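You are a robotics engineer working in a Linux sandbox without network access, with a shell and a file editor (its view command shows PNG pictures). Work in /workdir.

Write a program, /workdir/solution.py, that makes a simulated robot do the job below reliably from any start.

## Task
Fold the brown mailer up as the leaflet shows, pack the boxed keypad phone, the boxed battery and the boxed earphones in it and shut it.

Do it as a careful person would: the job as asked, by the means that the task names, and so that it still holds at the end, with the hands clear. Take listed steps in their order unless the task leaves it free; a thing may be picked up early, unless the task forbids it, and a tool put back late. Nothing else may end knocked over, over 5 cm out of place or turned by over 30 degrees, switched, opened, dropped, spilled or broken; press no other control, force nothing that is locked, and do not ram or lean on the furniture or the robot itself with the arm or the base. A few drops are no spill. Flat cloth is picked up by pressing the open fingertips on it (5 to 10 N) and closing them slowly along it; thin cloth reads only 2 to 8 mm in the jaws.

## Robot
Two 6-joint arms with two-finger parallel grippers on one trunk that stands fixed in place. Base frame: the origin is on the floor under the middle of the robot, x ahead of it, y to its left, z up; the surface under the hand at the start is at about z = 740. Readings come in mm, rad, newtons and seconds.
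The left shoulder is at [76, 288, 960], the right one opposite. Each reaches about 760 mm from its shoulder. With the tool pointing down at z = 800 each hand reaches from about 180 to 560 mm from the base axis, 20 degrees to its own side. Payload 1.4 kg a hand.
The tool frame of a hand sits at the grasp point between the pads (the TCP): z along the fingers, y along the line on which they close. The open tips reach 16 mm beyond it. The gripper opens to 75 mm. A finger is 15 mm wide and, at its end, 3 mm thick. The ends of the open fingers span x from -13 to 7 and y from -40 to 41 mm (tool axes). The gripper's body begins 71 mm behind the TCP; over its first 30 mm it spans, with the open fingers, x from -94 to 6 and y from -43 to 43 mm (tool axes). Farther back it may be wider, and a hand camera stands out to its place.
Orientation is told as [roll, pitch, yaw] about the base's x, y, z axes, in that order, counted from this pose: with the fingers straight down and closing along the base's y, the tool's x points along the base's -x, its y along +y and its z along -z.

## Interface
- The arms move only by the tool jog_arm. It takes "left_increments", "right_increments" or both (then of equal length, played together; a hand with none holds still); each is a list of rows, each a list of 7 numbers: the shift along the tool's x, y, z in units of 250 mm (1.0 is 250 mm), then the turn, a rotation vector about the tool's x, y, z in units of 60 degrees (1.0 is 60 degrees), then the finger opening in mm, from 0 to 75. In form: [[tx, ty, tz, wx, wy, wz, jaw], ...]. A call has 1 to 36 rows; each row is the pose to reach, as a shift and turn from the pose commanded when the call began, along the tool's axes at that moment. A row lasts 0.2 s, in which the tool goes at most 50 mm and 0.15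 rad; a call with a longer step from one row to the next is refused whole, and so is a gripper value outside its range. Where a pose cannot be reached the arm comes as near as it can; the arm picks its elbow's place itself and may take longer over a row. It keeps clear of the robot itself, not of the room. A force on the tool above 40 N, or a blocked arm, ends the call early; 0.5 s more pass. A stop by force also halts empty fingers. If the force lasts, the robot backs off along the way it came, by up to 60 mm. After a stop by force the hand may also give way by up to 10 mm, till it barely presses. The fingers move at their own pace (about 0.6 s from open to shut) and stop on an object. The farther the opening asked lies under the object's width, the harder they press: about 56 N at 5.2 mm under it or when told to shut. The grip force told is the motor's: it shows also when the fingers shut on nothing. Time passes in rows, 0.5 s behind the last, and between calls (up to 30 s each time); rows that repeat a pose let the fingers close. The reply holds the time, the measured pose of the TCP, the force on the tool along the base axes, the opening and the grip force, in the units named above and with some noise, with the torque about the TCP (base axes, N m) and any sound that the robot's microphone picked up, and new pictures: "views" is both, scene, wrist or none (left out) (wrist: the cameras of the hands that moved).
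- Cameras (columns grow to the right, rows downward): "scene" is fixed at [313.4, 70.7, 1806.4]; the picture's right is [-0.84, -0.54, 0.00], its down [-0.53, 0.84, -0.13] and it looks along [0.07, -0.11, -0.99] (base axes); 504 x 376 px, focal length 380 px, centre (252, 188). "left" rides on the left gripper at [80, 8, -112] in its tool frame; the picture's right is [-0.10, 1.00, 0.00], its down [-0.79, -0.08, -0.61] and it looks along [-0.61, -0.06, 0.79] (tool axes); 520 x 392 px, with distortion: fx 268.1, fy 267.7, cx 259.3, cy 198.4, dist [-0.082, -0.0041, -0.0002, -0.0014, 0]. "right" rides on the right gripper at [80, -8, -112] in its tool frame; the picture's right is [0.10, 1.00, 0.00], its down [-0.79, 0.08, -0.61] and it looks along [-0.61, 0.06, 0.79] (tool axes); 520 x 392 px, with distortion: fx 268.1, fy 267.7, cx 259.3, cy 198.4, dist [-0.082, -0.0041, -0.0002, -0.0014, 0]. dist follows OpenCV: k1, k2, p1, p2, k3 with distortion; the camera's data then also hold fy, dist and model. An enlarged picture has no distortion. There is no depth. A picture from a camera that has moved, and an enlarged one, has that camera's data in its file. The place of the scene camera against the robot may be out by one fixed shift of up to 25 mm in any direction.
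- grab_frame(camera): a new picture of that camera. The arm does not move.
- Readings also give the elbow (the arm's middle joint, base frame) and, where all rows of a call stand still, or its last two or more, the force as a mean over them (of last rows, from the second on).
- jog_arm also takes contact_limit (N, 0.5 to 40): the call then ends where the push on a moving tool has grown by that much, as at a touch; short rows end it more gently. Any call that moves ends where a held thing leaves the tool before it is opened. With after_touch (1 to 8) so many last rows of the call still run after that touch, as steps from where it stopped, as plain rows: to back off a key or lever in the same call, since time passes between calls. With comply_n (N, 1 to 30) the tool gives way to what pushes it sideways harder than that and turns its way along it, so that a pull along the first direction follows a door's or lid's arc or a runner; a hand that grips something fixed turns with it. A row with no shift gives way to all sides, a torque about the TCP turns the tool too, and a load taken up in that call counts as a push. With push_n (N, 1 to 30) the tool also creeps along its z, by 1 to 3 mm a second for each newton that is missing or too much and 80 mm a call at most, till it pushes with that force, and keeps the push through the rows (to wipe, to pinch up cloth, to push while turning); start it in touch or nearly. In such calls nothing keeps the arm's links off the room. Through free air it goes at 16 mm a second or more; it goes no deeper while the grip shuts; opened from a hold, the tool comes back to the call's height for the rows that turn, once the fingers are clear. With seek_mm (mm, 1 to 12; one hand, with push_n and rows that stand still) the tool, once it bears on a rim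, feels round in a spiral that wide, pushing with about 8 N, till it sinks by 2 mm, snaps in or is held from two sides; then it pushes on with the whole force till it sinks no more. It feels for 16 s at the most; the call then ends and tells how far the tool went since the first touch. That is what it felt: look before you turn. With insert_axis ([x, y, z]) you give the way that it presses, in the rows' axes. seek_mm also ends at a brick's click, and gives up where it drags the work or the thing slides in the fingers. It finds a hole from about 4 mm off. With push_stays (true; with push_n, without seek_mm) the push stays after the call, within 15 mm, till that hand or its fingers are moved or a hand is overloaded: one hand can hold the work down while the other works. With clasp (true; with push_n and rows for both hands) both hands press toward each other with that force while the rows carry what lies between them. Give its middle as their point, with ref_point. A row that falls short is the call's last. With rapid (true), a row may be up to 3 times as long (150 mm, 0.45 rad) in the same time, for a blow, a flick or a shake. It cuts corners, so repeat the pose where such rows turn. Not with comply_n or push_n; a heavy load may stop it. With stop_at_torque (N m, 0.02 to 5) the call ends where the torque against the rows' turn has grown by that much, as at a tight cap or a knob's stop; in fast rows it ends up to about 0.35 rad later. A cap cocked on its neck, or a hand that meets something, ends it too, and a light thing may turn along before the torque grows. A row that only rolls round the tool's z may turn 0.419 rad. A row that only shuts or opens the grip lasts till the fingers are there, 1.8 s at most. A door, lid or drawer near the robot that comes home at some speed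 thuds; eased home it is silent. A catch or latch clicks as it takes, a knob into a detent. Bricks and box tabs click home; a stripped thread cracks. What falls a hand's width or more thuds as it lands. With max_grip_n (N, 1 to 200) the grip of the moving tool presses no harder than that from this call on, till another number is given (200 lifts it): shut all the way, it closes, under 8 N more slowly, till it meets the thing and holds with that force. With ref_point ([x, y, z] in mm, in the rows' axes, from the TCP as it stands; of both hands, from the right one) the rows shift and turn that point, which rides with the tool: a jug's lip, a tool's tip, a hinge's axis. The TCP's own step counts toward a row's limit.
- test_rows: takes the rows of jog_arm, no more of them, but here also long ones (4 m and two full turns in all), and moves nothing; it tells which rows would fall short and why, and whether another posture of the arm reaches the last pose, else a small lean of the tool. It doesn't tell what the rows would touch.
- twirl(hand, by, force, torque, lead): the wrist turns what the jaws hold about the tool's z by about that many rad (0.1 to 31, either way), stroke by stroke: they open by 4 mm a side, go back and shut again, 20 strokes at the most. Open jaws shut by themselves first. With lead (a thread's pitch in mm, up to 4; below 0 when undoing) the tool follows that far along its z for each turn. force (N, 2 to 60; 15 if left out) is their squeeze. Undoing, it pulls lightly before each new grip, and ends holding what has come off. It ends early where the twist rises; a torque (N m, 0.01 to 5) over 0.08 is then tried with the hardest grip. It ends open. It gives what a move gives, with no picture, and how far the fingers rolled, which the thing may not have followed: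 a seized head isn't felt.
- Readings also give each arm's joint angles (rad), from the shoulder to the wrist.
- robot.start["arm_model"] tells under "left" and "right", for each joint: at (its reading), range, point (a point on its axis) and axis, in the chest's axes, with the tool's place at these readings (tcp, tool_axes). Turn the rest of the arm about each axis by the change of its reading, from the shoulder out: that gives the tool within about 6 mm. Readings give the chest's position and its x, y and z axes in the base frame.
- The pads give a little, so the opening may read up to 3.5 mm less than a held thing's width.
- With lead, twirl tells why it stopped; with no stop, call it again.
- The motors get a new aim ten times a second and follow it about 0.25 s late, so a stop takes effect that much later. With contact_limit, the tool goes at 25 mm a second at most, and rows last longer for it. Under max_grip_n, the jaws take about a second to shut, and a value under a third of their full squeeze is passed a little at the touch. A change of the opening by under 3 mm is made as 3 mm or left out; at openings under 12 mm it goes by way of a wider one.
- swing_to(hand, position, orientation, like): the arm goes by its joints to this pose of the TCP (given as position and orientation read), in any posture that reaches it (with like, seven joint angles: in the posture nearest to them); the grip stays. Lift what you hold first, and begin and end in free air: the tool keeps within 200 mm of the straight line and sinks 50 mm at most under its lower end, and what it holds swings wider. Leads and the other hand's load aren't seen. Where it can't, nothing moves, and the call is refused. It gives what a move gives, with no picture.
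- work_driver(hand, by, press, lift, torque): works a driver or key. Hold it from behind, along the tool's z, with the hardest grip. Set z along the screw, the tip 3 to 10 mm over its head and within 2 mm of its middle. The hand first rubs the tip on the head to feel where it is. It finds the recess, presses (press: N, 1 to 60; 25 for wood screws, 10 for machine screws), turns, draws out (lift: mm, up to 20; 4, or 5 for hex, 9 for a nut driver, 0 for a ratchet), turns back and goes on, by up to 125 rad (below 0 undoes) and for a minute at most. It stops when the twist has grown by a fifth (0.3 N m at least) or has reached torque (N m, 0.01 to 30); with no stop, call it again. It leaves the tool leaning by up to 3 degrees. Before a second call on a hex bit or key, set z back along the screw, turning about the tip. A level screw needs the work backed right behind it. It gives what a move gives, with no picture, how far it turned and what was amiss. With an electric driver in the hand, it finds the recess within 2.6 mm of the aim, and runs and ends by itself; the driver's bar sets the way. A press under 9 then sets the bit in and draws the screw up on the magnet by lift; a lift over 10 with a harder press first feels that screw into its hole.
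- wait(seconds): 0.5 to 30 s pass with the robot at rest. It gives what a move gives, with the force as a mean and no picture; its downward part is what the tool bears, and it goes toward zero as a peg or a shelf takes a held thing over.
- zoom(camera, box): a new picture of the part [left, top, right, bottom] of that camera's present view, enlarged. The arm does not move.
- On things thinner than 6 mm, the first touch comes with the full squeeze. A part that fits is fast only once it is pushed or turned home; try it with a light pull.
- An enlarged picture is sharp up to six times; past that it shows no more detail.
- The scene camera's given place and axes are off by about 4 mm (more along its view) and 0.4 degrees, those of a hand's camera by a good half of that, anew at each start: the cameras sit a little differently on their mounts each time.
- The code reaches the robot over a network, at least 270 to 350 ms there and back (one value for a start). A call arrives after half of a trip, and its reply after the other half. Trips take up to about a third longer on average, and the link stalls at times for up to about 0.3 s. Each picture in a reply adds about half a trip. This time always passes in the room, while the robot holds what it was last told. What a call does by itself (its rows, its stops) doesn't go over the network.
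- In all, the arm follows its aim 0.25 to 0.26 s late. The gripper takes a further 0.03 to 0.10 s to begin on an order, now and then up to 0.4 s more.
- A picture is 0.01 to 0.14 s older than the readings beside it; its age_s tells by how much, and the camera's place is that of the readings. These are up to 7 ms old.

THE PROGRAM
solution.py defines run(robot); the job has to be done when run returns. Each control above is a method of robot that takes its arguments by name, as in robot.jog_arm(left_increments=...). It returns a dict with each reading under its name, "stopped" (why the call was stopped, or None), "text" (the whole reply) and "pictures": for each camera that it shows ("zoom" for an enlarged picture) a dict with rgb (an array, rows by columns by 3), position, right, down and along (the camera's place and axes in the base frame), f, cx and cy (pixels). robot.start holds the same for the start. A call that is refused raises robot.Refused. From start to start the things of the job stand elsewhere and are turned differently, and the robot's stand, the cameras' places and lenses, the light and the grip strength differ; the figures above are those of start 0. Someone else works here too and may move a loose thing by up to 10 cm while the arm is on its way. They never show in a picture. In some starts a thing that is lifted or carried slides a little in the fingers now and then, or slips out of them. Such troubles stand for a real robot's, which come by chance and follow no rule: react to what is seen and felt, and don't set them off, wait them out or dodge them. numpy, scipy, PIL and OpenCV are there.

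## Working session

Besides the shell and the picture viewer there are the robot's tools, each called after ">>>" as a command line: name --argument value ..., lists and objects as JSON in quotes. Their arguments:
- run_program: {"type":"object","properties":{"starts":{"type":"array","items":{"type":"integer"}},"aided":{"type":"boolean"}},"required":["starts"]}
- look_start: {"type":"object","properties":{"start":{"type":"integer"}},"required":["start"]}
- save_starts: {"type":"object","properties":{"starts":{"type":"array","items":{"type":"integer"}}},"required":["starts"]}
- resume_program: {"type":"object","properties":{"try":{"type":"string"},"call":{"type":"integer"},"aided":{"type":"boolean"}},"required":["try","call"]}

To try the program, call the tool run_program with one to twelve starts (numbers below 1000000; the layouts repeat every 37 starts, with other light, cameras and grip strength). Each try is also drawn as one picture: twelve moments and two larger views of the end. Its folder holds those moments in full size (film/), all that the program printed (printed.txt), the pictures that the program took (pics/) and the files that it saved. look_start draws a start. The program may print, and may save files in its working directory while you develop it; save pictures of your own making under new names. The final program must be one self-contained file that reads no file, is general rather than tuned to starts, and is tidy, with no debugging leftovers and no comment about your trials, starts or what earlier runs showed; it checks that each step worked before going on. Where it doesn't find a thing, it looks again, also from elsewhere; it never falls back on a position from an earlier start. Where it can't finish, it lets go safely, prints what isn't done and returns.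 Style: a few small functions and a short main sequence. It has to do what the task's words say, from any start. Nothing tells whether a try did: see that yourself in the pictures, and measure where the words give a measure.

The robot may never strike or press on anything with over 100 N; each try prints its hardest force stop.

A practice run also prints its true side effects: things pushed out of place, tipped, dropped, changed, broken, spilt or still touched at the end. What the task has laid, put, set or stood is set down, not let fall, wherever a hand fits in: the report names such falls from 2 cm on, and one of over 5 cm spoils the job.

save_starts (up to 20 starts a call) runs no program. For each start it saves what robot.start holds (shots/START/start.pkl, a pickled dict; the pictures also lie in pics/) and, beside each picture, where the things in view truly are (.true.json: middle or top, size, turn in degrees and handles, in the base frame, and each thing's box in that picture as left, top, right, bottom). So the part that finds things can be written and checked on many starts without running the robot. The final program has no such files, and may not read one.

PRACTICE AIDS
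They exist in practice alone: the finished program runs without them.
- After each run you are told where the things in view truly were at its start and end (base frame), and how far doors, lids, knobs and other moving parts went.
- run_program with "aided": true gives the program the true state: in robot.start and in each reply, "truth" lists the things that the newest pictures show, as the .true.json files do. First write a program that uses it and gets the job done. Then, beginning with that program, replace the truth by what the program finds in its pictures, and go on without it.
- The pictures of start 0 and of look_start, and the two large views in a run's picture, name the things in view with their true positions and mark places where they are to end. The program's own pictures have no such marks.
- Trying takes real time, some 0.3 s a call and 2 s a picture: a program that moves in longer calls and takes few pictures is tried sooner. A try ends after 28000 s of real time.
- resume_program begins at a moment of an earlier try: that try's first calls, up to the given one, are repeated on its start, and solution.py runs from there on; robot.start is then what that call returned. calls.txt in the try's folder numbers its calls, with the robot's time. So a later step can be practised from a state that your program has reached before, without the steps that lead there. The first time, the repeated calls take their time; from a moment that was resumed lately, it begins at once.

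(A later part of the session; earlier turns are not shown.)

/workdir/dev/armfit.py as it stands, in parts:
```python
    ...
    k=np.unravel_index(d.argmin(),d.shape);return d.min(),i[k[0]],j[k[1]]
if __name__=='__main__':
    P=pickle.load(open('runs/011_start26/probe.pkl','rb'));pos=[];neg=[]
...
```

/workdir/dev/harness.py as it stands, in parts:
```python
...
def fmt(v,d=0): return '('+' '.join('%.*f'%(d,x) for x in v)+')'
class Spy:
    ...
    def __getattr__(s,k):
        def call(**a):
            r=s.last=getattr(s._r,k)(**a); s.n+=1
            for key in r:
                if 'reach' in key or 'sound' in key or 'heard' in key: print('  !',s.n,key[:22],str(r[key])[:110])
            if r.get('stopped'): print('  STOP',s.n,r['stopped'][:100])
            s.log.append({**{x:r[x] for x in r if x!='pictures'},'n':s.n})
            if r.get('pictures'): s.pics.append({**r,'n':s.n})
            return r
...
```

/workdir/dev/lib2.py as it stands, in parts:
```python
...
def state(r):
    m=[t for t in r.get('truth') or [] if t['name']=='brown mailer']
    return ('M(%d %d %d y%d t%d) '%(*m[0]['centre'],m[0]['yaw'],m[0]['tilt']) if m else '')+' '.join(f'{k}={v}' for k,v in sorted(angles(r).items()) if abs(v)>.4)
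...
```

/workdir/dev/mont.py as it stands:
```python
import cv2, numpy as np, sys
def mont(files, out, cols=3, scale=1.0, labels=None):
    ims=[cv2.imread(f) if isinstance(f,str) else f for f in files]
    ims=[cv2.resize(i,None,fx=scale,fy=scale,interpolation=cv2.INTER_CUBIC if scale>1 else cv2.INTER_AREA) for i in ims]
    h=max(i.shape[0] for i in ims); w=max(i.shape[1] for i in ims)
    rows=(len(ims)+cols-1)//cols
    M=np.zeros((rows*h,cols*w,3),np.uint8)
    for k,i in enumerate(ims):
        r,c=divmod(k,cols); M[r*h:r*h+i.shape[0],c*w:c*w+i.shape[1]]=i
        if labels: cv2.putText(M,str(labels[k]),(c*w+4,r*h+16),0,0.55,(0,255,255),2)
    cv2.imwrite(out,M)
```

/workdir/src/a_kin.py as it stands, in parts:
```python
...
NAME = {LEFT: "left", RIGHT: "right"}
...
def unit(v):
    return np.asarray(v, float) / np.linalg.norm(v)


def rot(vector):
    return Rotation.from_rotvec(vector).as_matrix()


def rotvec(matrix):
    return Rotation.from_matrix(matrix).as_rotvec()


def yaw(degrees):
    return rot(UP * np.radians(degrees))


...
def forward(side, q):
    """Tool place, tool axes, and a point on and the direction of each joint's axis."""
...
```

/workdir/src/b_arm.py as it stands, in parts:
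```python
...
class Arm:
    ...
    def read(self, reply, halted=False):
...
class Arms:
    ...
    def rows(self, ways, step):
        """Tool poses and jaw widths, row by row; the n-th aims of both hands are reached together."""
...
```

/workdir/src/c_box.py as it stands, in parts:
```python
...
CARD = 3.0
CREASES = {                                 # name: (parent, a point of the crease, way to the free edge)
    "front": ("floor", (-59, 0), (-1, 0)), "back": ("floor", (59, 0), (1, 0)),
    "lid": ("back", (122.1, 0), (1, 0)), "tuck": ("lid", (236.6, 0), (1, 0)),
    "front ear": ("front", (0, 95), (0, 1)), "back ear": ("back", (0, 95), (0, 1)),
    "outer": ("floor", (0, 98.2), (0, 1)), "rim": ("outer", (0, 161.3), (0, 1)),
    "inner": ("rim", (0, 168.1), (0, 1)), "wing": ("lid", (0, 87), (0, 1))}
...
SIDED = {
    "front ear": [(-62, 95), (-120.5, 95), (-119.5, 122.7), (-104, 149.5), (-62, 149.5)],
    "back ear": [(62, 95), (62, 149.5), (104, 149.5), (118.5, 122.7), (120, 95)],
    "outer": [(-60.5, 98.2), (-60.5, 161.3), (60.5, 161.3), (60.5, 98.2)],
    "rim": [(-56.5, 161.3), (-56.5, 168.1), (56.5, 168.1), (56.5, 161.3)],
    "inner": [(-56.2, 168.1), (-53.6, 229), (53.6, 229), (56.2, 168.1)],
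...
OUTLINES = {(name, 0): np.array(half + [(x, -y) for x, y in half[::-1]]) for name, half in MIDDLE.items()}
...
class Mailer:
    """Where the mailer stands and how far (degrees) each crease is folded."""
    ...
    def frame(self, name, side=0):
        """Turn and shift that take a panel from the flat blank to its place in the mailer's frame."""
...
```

>>> run_program --starts '[8,12,26,35]' --aided true

```text
start 8: the program ran to its end; ended at 73 s after 27 calls; force stops 0; side effects: none; picture: runs/022_start8/film.png
truly, at the start (base frame, mm): brown mailer middle [425.0, -10.0, 741.0], turned -65.0 degrees; boxed keypad phone middle [662.0, 327.0, 749.0], turned -50.0 degrees; brown mailer inside top [428.0, -8.0, 743.0], turned -65.0 degrees; boxed battery middle [402.0, -280.0, 748.0], turned -163.0 degrees; boxed earphones middle [564.0, -329.0, 748.0], turned -128.0 degrees; brown mailer left front ear middle [292.0, 61.0, 741.0], turned to -0.0 degrees (shut 90.0, open 0.0); brown mailer left outer wall middle [369.0, 108.0, 741.0], turned to -0.0 degrees (shut 90.0, open 0.0); brown mailer left wall top middle [354.0, 139.0, 741.0], turned to 0.0 degrees (shut 90.0, open 0.0); brown mailer left inner wall middle [339.0, 170.0, 741.0], turned to 0.0 degrees (shut 90.0, open 0.0); brown mailer front wall middle [343.0, -49.0, 741.0], turned to 0.0 degrees (shut 90.0, open 0.0); brown mailer left back ear middle [453.0, 138.0, 741.0], turned to 0.0 degrees (shut 90.0, open 0.0); brown mailer right front ear middle [396.0, -158.0, 741.0], turned to -0.0 degrees (shut 90.0, open 0.0); brown mailer back wall middle [507.0, 29.0, 741.0], turned to -0.0 degrees (shut 90.0, open 0.0); brown mailer left lid wing middle [540.0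, 167.0, 741.0], turned to 0.0 degrees (shut 90.0, open 0.0); brown mailer right outer wall middle [480.0, -127.0, 741.0], turned to -0.0 degrees (shut 90.0, open 0.0); brown mailer right wall top middle [495.0, -159.0, 741.0], turned to 0.0 degrees (shut 90.0, open 0.0)
truly, at the end (base frame, mm): brown mailer middle [425.0, -10.0, 741.0], turned -65.0 degrees; boxed keypad phone middle [662.0, 327.0, 749.0], turned -50.0 degrees; brown mailer inside top [428.0, -8.0, 743.0], turned -65.0 degrees; boxed battery middle [402.0, -280.0, 748.0], turned -163.0 degrees; boxed earphones middle [564.0, -329.0, 748.0], turned -128.0 degrees; brown mailer left inner wall middle [339.0, 170.0, 741.0], turned to 0.0 degrees (shut 90.0, open 0.0); brown mailer left wall top middle [354.0, 139.0, 741.0], turned to 0.0 degrees (shut 90.0, open 0.0); brown mailer right front ear middle [396.0, -158.0, 741.0], turned to -0.0 degrees (shut 90.0, open 0.0); brown mailer left outer wall middle [369.0, 108.0, 741.0], turned to -0.0 degrees (shut 90.0, open 0.0); brown mailer left front ear middle [292.0, 61.0, 741.0], turned to -0.0 degrees (shut 90.0, open 0.0); brown mailer left back ear middle [453.0, 138.0, 741.0], turned to 0.0 degrees (shut 90.0, open 0.0); brown mailer front wall middle [343.0, -49.0, 741.0], turned to 0.0 degrees (shut 90.0, open 0.0); brown mailer right inner wall middle [510.0, -190.0, 741.0], turned to 0.0 degrees (shut 90.0, open 0.0); brown mailer right wall top middle [495.0, -159.0, 741.0], turned to 0.0 degrees (shut 90.0, open 0.0); brown mailer right outer wall middle [480.0, -127.0, 741.0], turned to -0.0 degrees (shut 90.0, open 0.0); brown mailer left lid wing middle [540.0, 167.0, 741.0], turned to 0.0 degrees (shut 90.0, open 0.0)
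truly, parts that move: brown mailer left front ear turns from 90 (shut) to 0 (open) degrees: -0 at the start, -0 to -0 on the way, -0 at the end; brown mailer left outer wall turns from 90 (shut) to 0 (open) degrees: -0 at the start, -0 to -0 on the way, -0 at the end; brown mailer left wall top turns from 90 (shut) to 0 (open) degrees: 0 at the start, 0 to 0 on the way, 0 at the end; brown mailer left inner wall turns from 90 (shut) to 0 (open) degrees: 0 at the start, 0 to 0 on the way, 0 at the end; brown mailer front wall turns from 90 (shut) to 0 (open) degrees: 0 at the start, 0 to 0 on the way, 0 at the end; brown mailer left back ear turns from 90 (shut) to 0 (open) degrees: 0 at the start, 0 to 0 on the way, 0 at the end; brown mailer right front ear turns from 90 (shut) to 0 (open) degrees: -0 at the start, -0 to -0 on the way, -0 at the end; brown mailer back wall turns from 90 (shut) to 0 (open) degrees: -0 at the start, -0 to -0 on the way, -0 at the end
1 park M(425 -10) h25 t0

start 12: the program ran to its end; ended at 74 s after 27 calls; force stops 0; side effects: none; picture: runs/022_start12/film.png
truly, at the start (base frame, mm): brown mailer middle [401.0, 78.0, 741.0], turned -88.0 degrees; boxed keypad phone middle [392.0, 409.0, 749.0], turned 149.0 degrees; brown mailer inside top [405.0, 78.0, 743.0], turned -88.0 degrees; boxed battery middle [447.0, -202.0, 748.0], turned 6.0 degrees; boxed earphones middle [554.0, -300.0, 748.0], turned 20.0 degrees; brown mailer front wall middle [311.0, 75.0, 741.0], turned to 0.0 degrees (shut 90.0, open 0.0); brown mailer left front ear middle [308.0, 196.0, 741.0], turned to -0.0 degrees (shut 90.0, open 0.0); brown mailer right front ear middle [317.0, -46.0, 741.0], turned to -0.0 degrees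 (shut 90.0, open 0.0); brown mailer right inner wall middle [408.0, -121.0, 741.0], turned to 0.0 degrees (shut 90.0, open 0.0); brown mailer right wall top middle [407.0, -87.0, 741.0], turned to 0.0 degrees (shut 90.0, open 0.0); brown mailer left outer wall middle [397.0, 208.0, 741.0], turned to -0.0 degrees (shut 90.0, open 0.0); brown mailer right outer wall middle [406.0, -52.0, 741.0], turned to -0.0 degrees (shut 90.0, open 0.0); brown mailer left wall top middle [396.0, 243.0, 741.0], turned to 0.0 degrees (shut 90.0, open 0.0); brown mailer left inner wall middle [395.0, 277.0, 741.0], turned to 0.0 degrees (shut 90.0, open 0.0); brown mailer left back ear middle [486.0, 202.0, 741.0], turned to 0.0 degrees (shut 90.0, open 0.0); brown mailer back wall middle [492.0, 81.0, 741.0], turned to -0.0 degrees (shut 90.0, open 0.0)
truly, at the end (base frame, mm): brown mailer middle [401.0, 78.0, 741.0], turned -88.0 degrees; boxed keypad phone middle [392.0, 409.0, 749.0], turned 149.0 degrees; brown mailer inside top [405.0, 78.0, 743.0], turned -88.0 degrees; boxed battery middle [447.0, -202.0, 748.0], turned 6.0 degrees; boxed earphones middle [554.0, -300.0, 748.0], turned 20.0 degrees; brown mailer left front ear middle [308.0, 196.0, 741.0], turned to -0.0 degrees (shut 90.0, open 0.0); brown mailer left inner wall middle [395.0, 277.0, 741.0], turned to 0.0 degrees (shut 90.0, open 0.0); brown mailer left wall top middle [396.0, 243.0, 741.0], turned to 0.0 degrees (shut 90.0, open 0.0); brown mailer left outer wall middle [397.0, 208.0, 741.0], turned to -0.0 degrees (shut 90.0, open 0.0); brown mailer right inner wall middle [408.0, -121.0, 741.0], turned to 0.0 degrees (shut 90.0, open 0.0); brown mailer front wall middle [311.0, 75.0, 741.0], turned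 to 0.0 degrees (shut 90.0, open 0.0); brown mailer left back ear middle [486.0, 202.0, 741.0], turned to 0.0 degrees (shut 90.0, open 0.0); brown mailer right wall top middle [407.0, -87.0, 741.0], turned to 0.0 degrees (shut 90.0, open 0.0); brown mailer right front ear middle [317.0, -46.0, 741.0], turned to -0.0 degrees (shut 90.0, open 0.0); brown mailer right outer wall middle [406.0, -52.0, 741.0], turned to -0.0 degrees (shut 90.0, open 0.0); brown mailer back wall middle [492.0, 81.0, 741.0], turned to -0.0 degrees (shut 90.0, open 0.0)
truly, parts that move: brown mailer front wall turns from 90 (shut) to 0 (open) degrees: 0 at the start, 0 to 0 on the way, 0 at the end; brown mailer left front ear turns from 90 (shut) to 0 (open) degrees: -0 at the start, -0 to -0 on the way, -0 at the end; brown mailer right front ear turns from 90 (shut) to 0 (open) degrees: -0 at the start, -0 to -0 on the way, -0 at the end; brown mailer right inner wall turns from 90 (shut) to 0 (open) degrees: 0 at the start, 0 to 0 on the way, 0 at the end; brown mailer right wall top turns from 90 (shut) to 0 (open) degrees: 0 at the start, 0 to 0 on the way, 0 at the end; brown mailer left outer wall turns from 90 (shut) to 0 (open) degrees: -0 at the start, -0 to -0 on the way, -0 at the end; brown mailer right outer wall turns from 90 (shut) to 0 (open) degrees: -0 at the start, -0 to -0 on the way, -0 at the end; brown mailer left wall top turns from 90 (shut) to 0 (open) degrees: 0 at the start, 0 to 0 on the way, 0 at the end
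1 park M(401 78) h2 t0

start 26: the program ran to its end; ended at 76 s after 27 calls; force stops 0; side effects: none; picture: runs/022_start26/film.png
truly, at the start (base frame, mm): brown mailer middle [440.0, 18.0, 741.0], turned -94.0 degrees; boxed keypad phone middle [380.0, 378.0, 749.0], turned -12.0 degrees; brown mailer inside top [444.0, 18.0, 743.0], turned -94.0 degrees; boxed battery middle [430.0, -277.0, 748.0], turned -48.0 degrees; boxed earphones middle [615.0, -252.0, 748.0], turned -84.0 degrees; brown mailer left front ear middle [359.0, 145.0, 741.0], turned to -0.0 degrees (shut 90.0, open 0.0); brown mailer front wall middle [350.0, 24.0, 741.0], turned to 0.0 degrees (shut 90.0, open 0.0); brown mailer right front ear middle [343.0, -97.0, 741.0], turned to -0.0 degrees (shut 90.0, open 0.0); brown mailer left outer wall middle [449.0, 148.0, 741.0], turned to -0.0 degrees (shut 90.0, open 0.0); brown mailer left wall top middle [451.0, 183.0, 741.0], turned to 0.0 degrees (shut 90.0, open 0.0); brown mailer right wall top middle [429.0, -146.0, 741.0], turned to 0.0 degrees (shut 90.0, open 0.0); brown mailer left inner wall middle [454.0, 217.0, 741.0], turned to 0.0 degrees (shut 90.0, open 0.0); brown mailer right outer wall middle [432.0, -111.0, 741.0], turned to -0.0 degrees (shut 90.0, open 0.0); brown mailer right inner wall middle [427.0, -180.0, 741.0], turned to 0.0 degrees (shut 90.0, open 0.0); brown mailer left back ear middle [537.0, 133.0, 741.0], turned to 0.0 degrees (shut 90.0, open 0.0); brown mailer back wall middle [531.0, 12.0, 741.0], turned to -0.0 degrees (shut 90.0, open 0.0)
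truly, at the end (base frame, mm): brown mailer middle [440.0, 18.0, 741.0], turned -94.0 degrees; boxed keypad phone middle [380.0, 378.0, 749.0], turned -12.0 degrees; brown mailer inside top [444.0, 18.0, 743.0], turned -94.0 degrees; boxed battery middle [430.0, -277.0, 748.0], turned -48.0 degrees; boxed earphones middle [615.0, -252.0, 748.0], turned -84.0 degrees; brown mailer left front ear middle [359.0, 145.0, 741.0], turned to -0.0 degrees (shut 90.0, open 0.0); brown mailer right inner wall middle [427.0, -180.0, 741.0], turned to 0.0 degrees (shut 90.0, open 0.0); brown mailer left inner wall middle [454.0, 217.0, 741.0], turned to 0.0 degrees (shut 90.0, open 0.0); brown mailer left wall top middle [451.0, 183.0, 741.0], turned to 0.0 degrees (shut 90.0, open 0.0); brown mailer right front ear middle [343.0, -97.0, 741.0], turned to -0.0 degrees (shut 90.0, open 0.0); brown mailer right wall top middle [429.0, -146.0, 741.0], turned to 0.0 degrees (shut 90.0, open 0.0); brown mailer left outer wall middle [449.0, 148.0, 741.0], turned to -0.0 degrees (shut 90.0, open 0.0); brown mailer right outer wall middle [432.0, -111.0, 741.0], turned to -0.0 degrees (shut 90.0, open 0.0); brown mailer front wall middle [350.0, 24.0, 741.0], turned to 0.0 degrees (shut 90.0, open 0.0); brown mailer left back ear middle [537.0, 133.0, 741.0], turned to 0.0 degrees (shut 90.0, open 0.0); brown mailer right back ear middle [521.0, -109.0, 741.0], turned to 0.0 degrees (shut 90.0, open 0.0)
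truly, parts that move: brown mailer left front ear turns from 90 (shut) to 0 (open) degrees: -0 at the start, -0 to -0 on the way, -0 at the end; brown mailer front wall turns from 90 (shut) to 0 (open) degrees: 0 at the start, 0 to 0 on the way, 0 at the end; brown mailer right front ear turns from 90 (shut) to 0 (open) degrees: -0 at the start, -0 to -0 on the way, -0 at the end; brown mailer left outer wall turns from 90 (shut) to 0 (open) degrees: -0 at the start, -0 to -0 on the way, -0 at the end; brown mailer left wall top turns from 90 (shut) to 0 (open) degrees: 0 at the start, 0 to 0 on the way, 0 at the end; brown mailer right wall top turns from 90 (shut) to 0 (open) degrees: 0 at the start, 0 to 0 on the way, 0 at the end; brown mailer left inner wall turns from 90 (shut) to 0 (open) degrees: 0 at the start, 0 to 0 on the way, 0 at the end; brown mailer right outer wall turns from 90 (shut) to 0 (open) degrees: -0 at the start, -0 to -0 on the way, -0 at the end
1 park M(440 18) h-4 t0

start 35: the program ran to its end; ended at 76 s after 27 calls; force stops 0; side effects: none; picture: runs/022_start35/film.png
truly, at the start (base frame, mm): brown mailer middle [353.0, -22.0, 741.0], turned -96.0 degrees; boxed keypad phone middle [321.0, 362.0, 749.0], turned 105.0 degrees; brown mailer inside top [357.0, -22.0, 743.0], turned -96.0 degrees; boxed battery middle [526.0, -316.0, 748.0], turned -74.0 degrees; boxed earphones middle [301.0, -343.0, 748.0], turned -79.0 degrees; brown mailer right wall top middle [336.0, -186.0, 741.0], turned to 0.0 degrees (shut 90.0, open 0.0); brown mailer right inner wall middle [332.0, -220.0, 741.0], turned to 0.0 degrees (shut 90.0, open 0.0); brown mailer right outer wall middle [339.0, -151.0, 741.0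], turned to -0.0 degrees (shut 90.0, open 0.0); brown mailer left front ear middle [277.0, 108.0, 741.0], turned to -0.0 degrees (shut 90.0, open 0.0); brown mailer left outer wall middle [366.0, 108.0, 741.0], turned to -0.0 degrees (shut 90.0, open 0.0); brown mailer left wall top middle [370.0, 142.0, 741.0], turned to 0.0 degrees (shut 90.0, open 0.0); brown mailer right back ear middle [429.0, -151.0, 741.0], turned to 0.0 degrees (shut 90.0, open 0.0); brown mailer left inner wall middle [373.0, 176.0, 741.0], turned to 0.0 degrees (shut 90.0, open 0.0); brown mailer right front ear middle [252.0, -133.0, 741.0], turned to -0.0 degrees (shut 90.0, open 0.0); brown mailer front wall middle [263.0, -12.0, 741.0], turned to 0.0 degrees (shut 90.0, open 0.0); brown mailer left back ear middle [454.0, 90.0, 741.0], turned to 0.0 degrees (shut 90.0, open 0.0)
truly, at the end (base frame, mm): brown mailer middle [353.0, -22.0, 741.0], turned -96.0 degrees; boxed keypad phone middle [321.0, 362.0, 749.0], turned 105.0 degrees; brown mailer inside top [357.0, -22.0, 743.0], turned -96.0 degrees; boxed battery middle [526.0, -316.0, 748.0], turned -74.0 degrees; boxed earphones middle [301.0, -343.0, 748.0], turned -79.0 degrees; brown mailer right inner wall middle [332.0, -220.0, 741.0], turned to 0.0 degrees (shut 90.0, open 0.0); brown mailer right wall top middle [336.0, -186.0, 741.0], turned to 0.0 degrees (shut 90.0, open 0.0); brown mailer left inner wall middle [373.0, 176.0, 741.0], turned to 0.0 degrees (shut 90.0, open 0.0); brown mailer right front ear middle [252.0, -133.0, 741.0], turned to -0.0 degrees (shut 90.0, open 0.0); brown mailer right outer wall middle [339.0, -151.0, 741.0], turned to -0.0 degrees (shut 90.0, open 0.0); brown mailer left wall top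 middle [370.0, 142.0, 741.0], turned to 0.0 degrees (shut 90.0, open 0.0); brown mailer left front ear middle [277.0, 108.0, 741.0], turned to -0.0 degrees (shut 90.0, open 0.0); brown mailer left outer wall middle [366.0, 108.0, 741.0], turned to -0.0 degrees (shut 90.0, open 0.0); brown mailer right back ear middle [429.0, -151.0, 741.0], turned to 0.0 degrees (shut 90.0, open 0.0); brown mailer left back ear middle [454.0, 90.0, 741.0], turned to 0.0 degrees (shut 90.0, open 0.0); brown mailer front wall middle [263.0, -12.0, 741.0], turned to 0.0 degrees (shut 90.0, open 0.0)
truly, parts that move: brown mailer right wall top turns from 90 (shut) to 0 (open) degrees: 0 at the start, 0 to 0 on the way, 0 at the end; brown mailer right inner wall turns from 90 (shut) to 0 (open) degrees: 0 at the start, 0 to 0 on the way, 0 at the end; brown mailer right outer wall turns from 90 (shut) to 0 (open) degrees: -0 at the start, -0 to -0 on the way, -0 at the end; brown mailer left front ear turns from 90 (shut) to 0 (open) degrees: -0 at the start, -0 to -0 on the way, -0 at the end; brown mailer left outer wall turns from 90 (shut) to 0 (open) degrees: -0 at the start, -0 to -0 on the way, -0 at the end; brown mailer left wall top turns from 90 (shut) to 0 (open) degrees: 0 at the start, 0 to 0 on the way, 0 at the end; brown mailer right back ear turns from 90 (shut) to 0 (open) degrees: 0 at the start, 0 to 0 on the way, 0 at the end; brown mailer left inner wall turns from 90 (shut) to 0 (open) degrees: 0 at the start, 0 to 0 on the way, 0 at the end
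1 park M(353 -22) h-6 t0
```

```bash
cd /workdir; ls -l --time-style=full-iso runs/02[2-9]*/printed.txt
```

```text
-rw-r--r-- 1 agent agent 24 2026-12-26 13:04:41.659953935 +0000 runs/022_start12/printed.txt
-rw-r--r-- 1 agent agent 25 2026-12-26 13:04:41.763953939 +0000 runs/022_start26/printed.txt
-rw-r--r-- 1 agent agent 26 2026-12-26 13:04:41.487953929 +0000 runs/022_start35/printed.txt
-rw-r--r-- 1 agent agent 26 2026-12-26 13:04:41.575953932 +0000 runs/022_start8/printed.txt
```

```bash
cd /workdir; cat > src/d_see.py <<'EOF'


# ---------------------------------------------------------------- seeing

PANELS = list(OUTLINES)
FOLDS = PANELS[1:]
PATTERN = np.full((600, 600), -1, np.int8)                   # the flat blank, 1 px a mm: which panel is where
for number, outline in enumerate(OUTLINES.values()):
    cv2.fillPoly(PATTERN, [np.int32((outline + 300) * 16)], number, shift=4)


def border(outline, step=4):
    """Points along the sides of an outline, and the way out of it at each."""
    area = cv2.contourArea(np.float32(outline), True)
    points, ways = [], []
    for a, b in zip(outline, np.roll(outline, -1, 0)):
        along = unit(b - a)
        for s in np.arange(2.5, np.linalg.norm(b - a) - 2, step):
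            points.append([*(a + s * along), CARD / 2])
            ways.append(np.sign(area) * np.array([along[1], -along[0], 0]))
    return np.array(points), np.array(ways)


BORDERS = [border(outline) for outline in OUTLINES.values()]


class View:
    """A picture. R and p are its camera's axes and place as now believed."""

    def __init__(self, picture, arm=None):
        self.lens, self.arm = picture, arm
        self.R, self.p = np.c_[picture["right"], picture["down"], picture["along"]], np.array(picture["position"])
        self.told = self.R, self.p
        if arm:
            self.q = arm.q
            p, R, _, _ = forward(arm.side, arm.q)
            self.told = R.T @ self.R, R.T @ (self.p - p)
        self.rgb = cv2.GaussianBlur(np.float32(picture["rgb"]), (0, 0), 0.8) + 4
        red, blue = self.rgb[..., 0], self.rgb[..., 2]
        self.warmth = (red - blue) / (red + blue)
        self.cool = min(np.percentile(self.warmth, 10), 0)   # the table's
        self.brown = red - blue * (1 + self.cool) / (1 - self.cool)

    def pose(self, error):
        """The camera's axes and place, given the errors of its mount."""
        R, p = self.told
        R, p = rot(error[-3:]) @ R, p + error[-6:-3]
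        if self.arm:
            place, tool, _, _ = forward(self.arm.side, self.q + error[:6])
            R, p = tool @ R, tool @ p + place + error[6:9]
        return R, p

    def sample(self, image, points):
        """The image's values where points of the room show in it, else nan."""
        lens = self.lens
        x, y, z = np.moveaxis((points - self.p) @ self.R, -1, 0)
        x, y = x / np.maximum(z, 1e-3), y / np.maximum(z, 1e-3)
        k1, k2, p1, p2, _ = lens.get("dist") or np.zeros(5)
        r = np.minimum(x * x + y * y, 2.5)
        gain = 1 + k1 * r + k2 * r * r
        column = (x * gain + 2 * p1 * x * y + p2 * (r + 2 * x * x)) * lens["f"] + lens["cx"] - 0.5
        row = (y * gain + 2 * p2 * x * y + p1 * (r + 2 * y * y)) * lens.get("fy", lens["f"]) + lens["cy"] - 0.5
        return map_coordinates(image, [row, column], order=1, cval=np.nan)

    def edges(self, points, ways, reach):
        """How many `ways` (a pixel each) from each point the card ends and the table begins, else nan."""
        steps = np.arange(-reach - 4, reach + 8.1, 0.5)
        line = points[:, None] + steps[:, None] * ways[:, None]
        brown, warmth = self.sample(self.brown, line), self.sample(self.warmth, line)
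        drop = brown[:, 4:-12] - brown[:, 12:-4]
        beyond = np.fmin(warmth[:, 16:], warmth[:, 12:-4])
        drop[~((warmth[:, 2:-14] > self.cool + 0.25) & (beyond < self.cool * 0.4) & (drop > 0.4 * brown[:, 2:-14]))] = 0
        best = np.argmax(drop * (1 - 0.3 * abs(steps[8:-8]) / reach), 1)
        near = np.clip(best[:, None] + np.arange(-6, 7), 1, len(steps) - 2 - 8) + 8
        slope = np.maximum(np.take_along_axis(brown, near - 1, 1) - np.take_along_axis(brown, near + 1, 1), 0) ** 2
        found = (slope * steps[near]).sum(1) / (slope.sum(1) + 1e-9)
        return np.where(drop.max(1) > 8, found, np.nan)


def silhouette(box, view):
    """Points of the room where the mailer should end in a view, a pixel's way outward there, and their panels."""
    world = yaw(box.heading)
    frames = [(world @ R, world @ p + box.place) for R, p in (box.frame(*panel) for panel in PANELS)]
    parts = []
    for number, ((R, p), (flat, out)) in enumerate(zip(frames, BORDERS)):
        points, out = flat @ R.T + p, out @ R.T
        facing = (view.p - points[0]) @ R[:, 2]
        points = points + np.sign(facing) * R[:, 2] * CARD / 2
        rays = points - view.p
        far = np.linalg.norm(rays, axis=1, keepdims=True)
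        ways = np.cross(np.cross(out, R[:, 2]), rays)
        ways *= np.sign((ways * out).sum(1, keepdims=True)) * far / np.linalg.norm(ways, axis=1, keepdims=True) / view.lens["f"]
        keep = abs(facing) > 0.12 * far[:, 0]
        parts.append((points[keep], ways[keep], np.full(keep.sum(), number)))
    points, ways, owners = map(np.concatenate, zip(*parts))
    size = np.linalg.norm(ways, axis=1, keepdims=True)
    free = np.ones(len(points), bool)
    for number, (R, p) in enumerate(frames):
        eye = R.T @ (view.p - p)
        for margin in (3.5, 7):
            rays = (points + ways * np.maximum(margin / size, margin) - view.p) @ R
            depth = (CARD / 2 - eye[2]) / (rays[:, 2] + 1e-9)
            x, y = np.clip(eye[:2] + depth[:, None] * rays[:, :2] + 300.5, 0, 599).astype(int).T
            free &= (PATTERN[y, x] != number) | (depth < 0) | (owners == number)
    return points[free], ways[free], owners[free]


def carries(fold, panel):
    """Whether a panel moves when a crease is folded."""
    while panel[0] != "floor" and panel != fold:
        parent = CREASES[panel[0]][0]
        panel = parent, panel[1] * (parent in SIDED)
    return panel == fold


CARRIES = np.array([[carries(fold, panel) for fold in FOLDS] for panel in PANELS])
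POSE, ANGLES, JITTER = np.arange(3), 3 + np.arange(len(FOLDS)), np.arange(-6, 0)
MOUNT = {"left": ANGLES[-1] + 1 + np.arange(15), "right": ANGLES[-1] + 16 + np.arange(15), "scene": np.arange(-12, -6)}
ARM_SPREAD = [0.03, 0.02, 0.02, 0.07, 0.04, 0.04, 8, 8, 4, 2, 2, 2, 0.006, 0.006, 0.006]


class Sight:
    """One filter for all that pictures tell: the mailer's place and creases, and the errors of arms and cameras."""

    def __init__(self, arms, box):
        self.arms, self.box = arms, box
        spread = np.r_[25, 25, 3, np.zeros(len(FOLDS)), ARM_SPREAD, ARM_SPREAD, 15, 15, 15, 0.008, 0.008, 0.008, np.zeros(6)]
        self.state, self.doubt = np.zeros(len(spread)), np.diag(spread ** 2)

    def unsettle(self, index, spread):
        """Forget what was known of these parts of the state."""
        self.doubt[index, :] = self.doubt[:, index] = 0
        self.doubt[index, index] = np.square(spread)

    def adopt(self, state, view=None):
        self.state = state
        self.box.place[:2], self.box.heading = state[:2], state[2]
        self.box.angle.update(zip(FOLDS, state[ANGLES]))
        for arm in self.arms.arm.values():
            arm.error = state[MOUNT[arm.name]]
        if view:
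            R, p = view.pose(state[self.mount(view)])
            view.R, view.p = rot(state[-3:]) @ R, p + state[-6:-3]

    def mount(self, view):
        return MOUNT[view.arm.name if view.arm else "scene"]

    def slopes(self, view, points, ways, owners):
        """How many pixels each edge point moves outward as each part of the state grows."""
        box, normal = self.box, ways / (ways ** 2).sum(1, keepdims=True)
        J = np.zeros((len(points), len(self.state)))
        J[:, :2], J[:, 2] = normal[:, :2], np.cross(points - box.place, normal)[:, 2] * np.pi / 180
        for n, (name, side) in enumerate(FOLDS):
            (R, p), (_, (x, y), (dx, dy)) = box.frame(name, side), CREASES[name]
            pivot = box.place + yaw(box.heading) @ (R @ [x, y * side, CARD / 2] + p)
            axis = yaw(box.heading) @ R @ [dy * side, -dx, 0]
            J[:, ANGLES[n]] = CARRIES[owners, n] * (np.cross(points - pivot, normal) @ axis) * np.pi / 180
        J[:, JITTER] = -np.c_[normal, np.cross(points - view.p, normal)]
        error = self.state[self.mount(view)]
        R0, p0 = view.pose(error)
        for index, nudge in zip(self.mount(view), np.eye(len(error)) * 1e-4):
            R, p = view.pose(error + nudge)
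            J[:, index] = J[:, JITTER] @ np.r_[p - p0, rotvec(R @ R0.T)] / 1e-4
        return J

    def fit(self, view, jitter=(0.6, 0.003)):
        """Learn from a view. Gives how many edge points agree with the mailer as it is then believed."""
        self.unsettle(JITTER, np.repeat(jitter, 3))
        prior = np.r_[self.box.place[:2], self.box.heading, [self.box.angle[fold] for fold in FOLDS], self.state[ANGLES[-1] + 1:]]
        prior[JITTER] = 0
        self.adopt(prior, view)
        reach, doubt = None, self.doubt
        for _ in range(12):
            points, ways, owners = silhouette(self.box, view)
            J = self.slopes(view, points, ways, owners)
            if reach is None:
                reach = min(2.5 * np.sqrt(np.percentile(((J @ doubt) * J).sum(1), 80)), 45)
            reach = max(int(reach), 3)
            miss = view.edges(points, ways, reach)
            J, miss = J[np.isfinite(miss)], miss[np.isfinite(miss)]
            target, left = miss + J @ (self.state - prior), miss
            for _ in range(4):
                scale = max(reach / 5, 0.8)
                weight = 1 / (1 + (left / scale) ** 2) ** 2 / scale ** 2
                doubt = np.linalg.solve(np.eye(len(prior)) + self.doubt @ (J.T * weight) @ J, self.doubt)
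                change = doubt @ J.T @ (weight * target)
                left = target - J @ change
            self.adopt(prior + change, view)
            if reach == 3 and np.sqrt(np.mean((left - miss) ** 2)) < 0.15:
                break
            reach *= 0.7
        self.doubt = (doubt + doubt.T) / 2
        self.left, self.found = left, len(points)
        return int((abs(left) < 1).sum())
EOF
cat > dev/v1.py <<'EOF'
from dry import *
import pickle,json,time
def project(view,X):
    l=view.lens; Y=(X-view.p)@view.R; x,y=Y[:,0]/np.maximum(Y[:,2],1e-3),Y[:,1]/np.maximum(Y[:,2],1e-3)
    k1,k2,p1,p2,_=l.get('dist') or np.zeros(5); r=np.minimum(x*x+y*y,2.5); g=1+k1*r+k2*r*r
    return np.c_[(x*g+2*p1*x*y+p2*(r+2*x*x))*l['f']+l['cx']-.5,(y*g+2*p2*x*y+p1*(r+2*y*y))*l.get('fy',l['f'])+l['cy']-.5]
def overlay(view,box,k=1):
    im=cv2.resize(np.ascontiguousarray(view.lens['rgb'][...,::-1]),None,fx=k,fy=k,interpolation=cv2.INTER_CUBIC); P,W,O=silhouette(box,view); m=view.edges(P,W,3)
    for u,e in zip(project(view,P),m):
        if abs(u).max()<2000: cv2.circle(im,tuple(np.int32(((u+.5)*k-.5)*16)),12,(0,255,0) if abs(e)<1 else (0,0,255) if np.isnan(e) else (0,255,255),-1,16,4)
    return im
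class R0:
    def __init__(s,r): s.start=r
def tpose(r):
    for t in r.get('truth') or []:
        if t['name']=='brown mailer': return (*t['centre'][:2],(t['yaw']+270)%360-180)
if __name__=='__main__':
  out={}
  for k in (8,12,26,35):
    P=pickle.load(open(f'/workdir/runs/022_start{k}/pics.pkl','rb')); arms=Arms(R0(P[0])); box=Mailer(*tpose(P[0])); S=Sight(arms,box); S.unsettle(POSE,[.5,.5,.4]); ims=[]; t=time.time(); rows=[]
    for r in P:
        for s in NAME:
            if NAME[s] in r['pictures']:
                arms[s].read(r); v=View(r['pictures'][NAME[s]],arms[s]); n=S.fit(v,(1.5,.01)); rows.append('%s%d/%d:%.2f'%(NAME[s][0],n,S.found,np.median(abs(S.left)))); ims.append(overlay(v,box))
                P_,W,O=silhouette(box,v); m=v.edges(P_,W,3); ok=abs(m)<1.5
                out.setdefault((k,s),[]).append(dict(q=v.q,told=v.told,R=v.R,p=v.p,X=(P_[ok]-box.place)@yaw(box.heading),Xw=P_[ok]+W[ok]*m[ok,None],W=W[ok],box=(*box.place[:2],box.heading),O=O[ok]))
    print(k,'%.0fs'%(time.time()-t),' '.join(rows)); print(box.place,box.heading,*[np.r_[np.degrees(arms[s].error[:6]),arms[s].error[6:12],np.degrees(arms[s].error[12:])] for s in NAME],sep='\n')
    if k==26: mont(ims[0:26:2][:12],'a.png',4,.62)
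  pickle.dump(out,open('views.pkl','wb'))
EOF
cd dev; python v1.py
```

```text
Traceback (most recent call last):
  File "/workdir/dev/v1.py", line 24, in <module>
    arms[s].read(r); v=View(r['pictures'][NAME[s]],arms[s]); n=S.fit(v,(1.5,.01)); rows.append('%s%d/%d:%.2f'%(NAME[s][0],n,S.found,np.median(abs(S.left)))); ims.append(overlay(v,box))
                                                               ~~~~~^^^^^^^^^^^^^
  File "/workdir/src/d_see.py", line 179, in fit
    miss = view.edges(points, ways, reach)
  File "/workdir/src/d_see.py", line 69, in edges
    brown, warmth = self.sample(self.brown, line), self.sample(self.warmth, line)
                    ~~~~~~~~~~~^^^^^^^^^^^^^^^^^^
  File "/workdir/src/d_see.py", line 58, in sample
    k1, k2, p1, p2, _ = lens.get("dist") or np.zeros(5)
                        ^^^^^^^^^^^^^^^^^^^^^^^^^^^^^^^
ValueError: The truth value of an array with more than one element is ambiguous. Use a.any() or a.all()
```

View /workdir/dev/a.png

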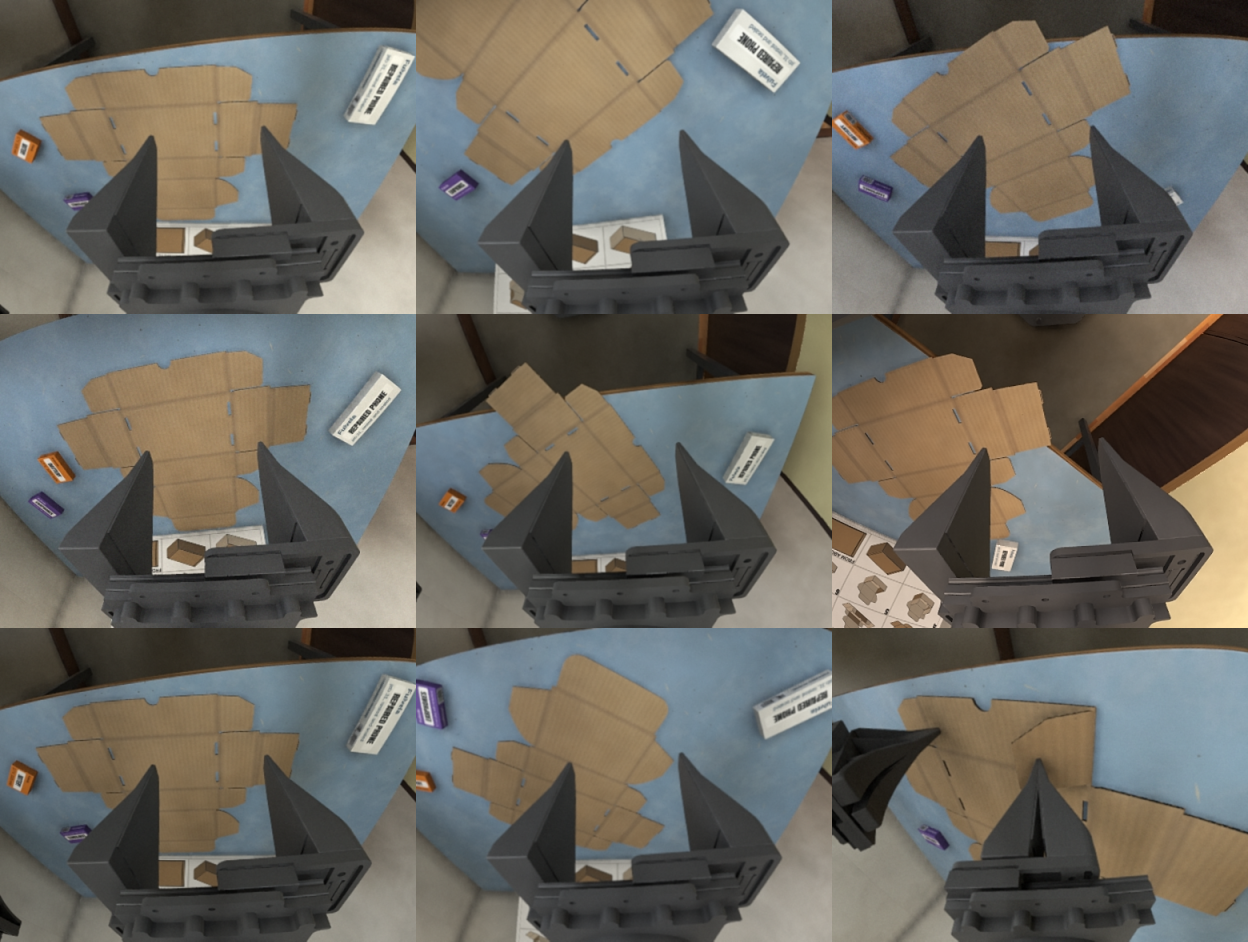

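```bash
cd /workdir/dev; sed -i 's/lens.get("dist") or np.zeros(5)/lens.get("dist", np.zeros(5))/' ../src/d_see.py; sed -i "s/l.get('dist') or np.zeros(5)/l.get('dist',np.zeros(5))/" v1.py; python v1.py 2>&1 | tail -30
```

```text
numpy/_core/fromnumeric.py:3860: RuntimeWarning: Mean of empty slice.
  return _methods._mean(a, axis=axis, dtype=dtype,
numpy/_core/_methods.py:144: RuntimeWarning: invalid value encountered in scalar divide
  ret = ret.dtype.type(ret / rcount)
8 3s l178/406:0.12 r213/396:0.09 l216/411:0.13 r219/404:0.12 l190/415:0.12 r204/406:0.12 l196/420:0.14 r183/409:0.11 l170/425:0.15 r146/412:0.16 l189/423:0.14 r179/402:0.11 l181/409:0.12 r206/404:0.12 l249/405:0.14 r279/401:0.09 l261/412:0.12 r240/405:0.14 l200/415:0.17 r240/408:0.13 l0/415:nan r195/405:0.09 l199/412:0.10 r209/410:0.11 l213/409:0.14 r166/400:0.10 l158/410:0.13 l164/409:0.12 l239/409:0.14 l0/410:nan l182/408:0.11 r183/410:0.10 r144/410:0.09 r242/407:0.15 r8/407:0.06 r219/406:0.11
[425.06 -10.01 740.  ]
24.98373452208513
[  0.65  -0.08   0.23  -3.76   0.51   0.99 -12.71   2.59   1.12   0.2    1.3   -1.68  -0.07  -0.13  -0.11]
[-0.6  -0.06  0.35 -0.68 -0.91 -0.93 -2.94  0.6   1.15 -2.96  0.58 -0.8  -0.2  -0.13 -0.05]
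12 3s l184/403:0.08 r183/404:0.11 l291/407:0.13 r188/404:0.13 l184/413:0.12 r131/413:0.15 l150/419:0.12 r107/423:0.15 l4/414:0.12 r114/422:0.17 l6/413:0.07 r96/411:0.11 l162/407:0.13 r149/408:0.09 l238/405:0.12 r191/405:0.13 l251/409:0.16 r288/413:0.12 l187/415:0.13 r216/418:0.14 l113/409:0.09 r140/407:0.12 l171/412:0.12 r103/411:0.15 l282/404:0.11 r212/402:0.10 l165/409:0.13 l158/409:0.13 l158/410:0.12 l140/410:0.13 l176/411:0.14 r210/413:0.13 r217/407:0.13 r170/410:0.13 r143/412:0.09 r161/410:0.12
[400.99  78.   740.  ]
1.9339656919967962
[-0.04 -0.07  0.24 -0.07  0.07 -1.58 -0.22 -0.67  0.48  1.    2.12  0.59  0.16 -0.1  -0.1 ]
[-0.07  0.2  -0.26  1.09  0.02  1.05  3.07 -0.43 -0.38 -2.23  1.19  0.79  0.13 -0.13 -0.04]
26 3s l206/399:0.09 r214/405:0.10 l274/403:0.14 r243/406:0.12 l162/409:0.15 r156/413:0.16 l169/412:0.14 r172/415:0.15 l27/413:0.10 r166/417:0.15 l201/405:0.15 r208/408:0.14 l189/403:0.14 r191/407:0.13 l239/402:0.14 r217/406:0.13 l271/409:0.14 r281/410:0.13 l233/414:0.14 r226/417:0.12 l198/406:0.11 r194/407:0.12 l156/412:0.11 r149/412:0.10 l256/399:0.14 r192/403:0.13 l183/409:0.11 l166/405:0.14 l285/408:0.15 l0/406:nan l214/409:0.12 r196/411:0.11 r150/408:0.14 r285/408:0.13 r2/408:0.05 r198/408:0.15
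[440.04  17.98 740.  ]
-4.152838931395998
[  1.11  -0.37   0.16  -4.41   1.81  -0.51 -17.1    1.76   1.62   0.84   0.32  -1.77  -0.06  -0.1   -0.01]
[ 0.11 -0.08  0.13  2.06  1.55 -0.28  6.57  3.86 -0.7  -1.27  1.22 -0.51 -0.06 -0.11 -0.08]
35 3s l237/403:0.10 r247/405:0.12 l249/407:0.15 r266/408:0.14 l180/415:0.15 r159/416:0.14 l170/421:0.13 r149/419:0.16 l163/423:0.12 r138/421:0.14 l190/410:0.13 r171/418:0.16 l202/410:0.14 r197/408:0.14 l239/406:0.11 r232/406:0.12 l276/409:0.11 r272/410:0.11 l295/418:0.10 r282/418:0.12 l234/413:0.11 r200/414:0.10 l160/413:0.11 r165/416:0.12 l226/405:0.13 r234/406:0.12 l187/411:0.11 l210/411:0.11 l185/411:0.15 l0/411:nan l163/411:0.11 r163/410:0.09 r189/409:0.11 r201/410:0.15 r148/416:0.14 r157/409:0.13
[352.98 -21.99 740.  ]
-6.03194026181499
[ 0.12  0.05  0.2  -0.04  0.07 -2.6   1.23 -1.01  1.09 -1.48  1.9   1.17 -0.07 -0.19 -0.07]
[-0.03 -0.1   0.24  0.62  0.52  1.57  3.22 -0.56  0.23  1.07  0.8  -0.19  0.02 -0.16 -0.01]
```

```bash
cd /workdir/dev; cat > v2.py <<'EOF'
from v1 import *
import warnings; warnings.simplefilter('ignore')
out={}
for k in (8,12,26,35):
    P=pickle.load(open(f'/workdir/runs/022_start{k}/pics.pkl','rb')); arms=Arms(R0(P[0])); box=Mailer(*tpose(P[0])); S=Sight(arms,box); S.unsettle(POSE,[.5,.5,.4]); V=[]
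    for r in P:
        for s in NAME:
            if NAME[s] in r['pictures']:
                arms[s].read(r); v=View(r['pictures'][NAME[s]],arms[s]); n=S.fit(v,(1.5,.01)); V.append((s,v,n,r))
    S.doubt[:]=0
    for s,v,n,r in V:
        R1,p1=v.pose(S.state[S.mount(v)]); m=S.fit(v,(8,.06)); Rt=forward(s,v.q)[1]
        out.setdefault((k,s),[]).append(dict(q=v.q,told=v.told,R=v.R,p=v.p,n=m,tq=r[NAME[s]+'_wrist_torque']))
        d=np.degrees(Rt.T@rotvec(v.R@R1.T))
        if n<60 or abs(d).max()>.6: print(k,NAME[s][0],len(out[k,s])-1,n,m,'q',fmt(v.q,2),'dp',fmt(Rt.T@(v.p-p1),1),'dR',fmt(d,1))
pickle.dump(out,open('views.pkl','wb'))
EOF
python v2.py
```

```text
8 l 10 0 0 q (0.80 0.23 2.61 -0.41 1.97 -0.93) dp (0.0 0.0 0.0) dR (-0.0 0.0 0.0)
8 l 16 0 0 q (1.09 0.46 2.28 -0.25 2.22 -0.52) dp (0.0 0.0 0.0) dR (-0.0 -0.0 0.0)
8 r 16 8 15 q (1.09 0.45 2.28 -0.24 2.22 -0.53) dp (-4.4 -9.1 2.4) dR (-1.3 0.5 1.6)
12 l 4 4 23 q (0.05 0.91 1.63 0.47 0.39 0.14) dp (-3.4 0.1 4.8) dR (-4.1 0.2 1.3)
12 l 5 6 32 q (-0.04 0.73 1.98 0.52 0.43 -0.10) dp (0.0 -1.6 6.5) dR (-3.9 4.2 2.6)
26 l 4 27 36 q (0.05 0.91 1.63 0.47 0.39 0.14) dp (4.3 -1.3 0.6) dR (-4.1 0.3 2.1)
26 l 14 166 168 q (0.79 0.95 0.77 1.43 1.57 -0.78) dp (-2.6 1.0 -3.1) dR (-0.8 -0.7 -0.0)
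26 l 16 0 0 q (1.09 0.45 2.28 -0.25 2.21 -0.53) dp (0.0 0.0 0.0) dR (0.0 -0.0 -0.0)
26 r 16 2 2 q (1.09 0.45 2.28 -0.24 2.22 -0.53) dp (0.1 0.0 0.0) dR (-0.0 0.2 0.1)
35 l 16 0 0 q (1.09 0.45 2.28 -0.25 2.22 -0.52) dp (0.0 0.0 0.0) dR (0.0 0.0 0.0)
```

```bash
cd /workdir/dev; python - <<'EOF'
from v1 import *
import warnings; warnings.simplefilter('ignore')
ims=[]
for k,idx in ((26,((1,4),(1,16),(1,3))),(12,((1,4),(1,5),(-1,16)))):
    P=pickle.load(open(f'/workdir/runs/022_start{k}/pics.pkl','rb')); arms=Arms(R0(P[0])); box=Mailer(*tpose(P[0])); S=Sight(arms,box); S.unsettle(POSE,[.5,.5,.4]); V={1:[],-1:[]}
    for r in P:
        for s in NAME:
            if NAME[s] in r['pictures']:
                arms[s].read(r); v=View(r['pictures'][NAME[s]],arms[s]); n=S.fit(v,(1.5,.01)); V[s].append(overlay(v,box))
    ims+=[V[s][i] for s,i in idx]
mont(ims,'a.png',3,.8)
EOF
```

```text
(no output)
```

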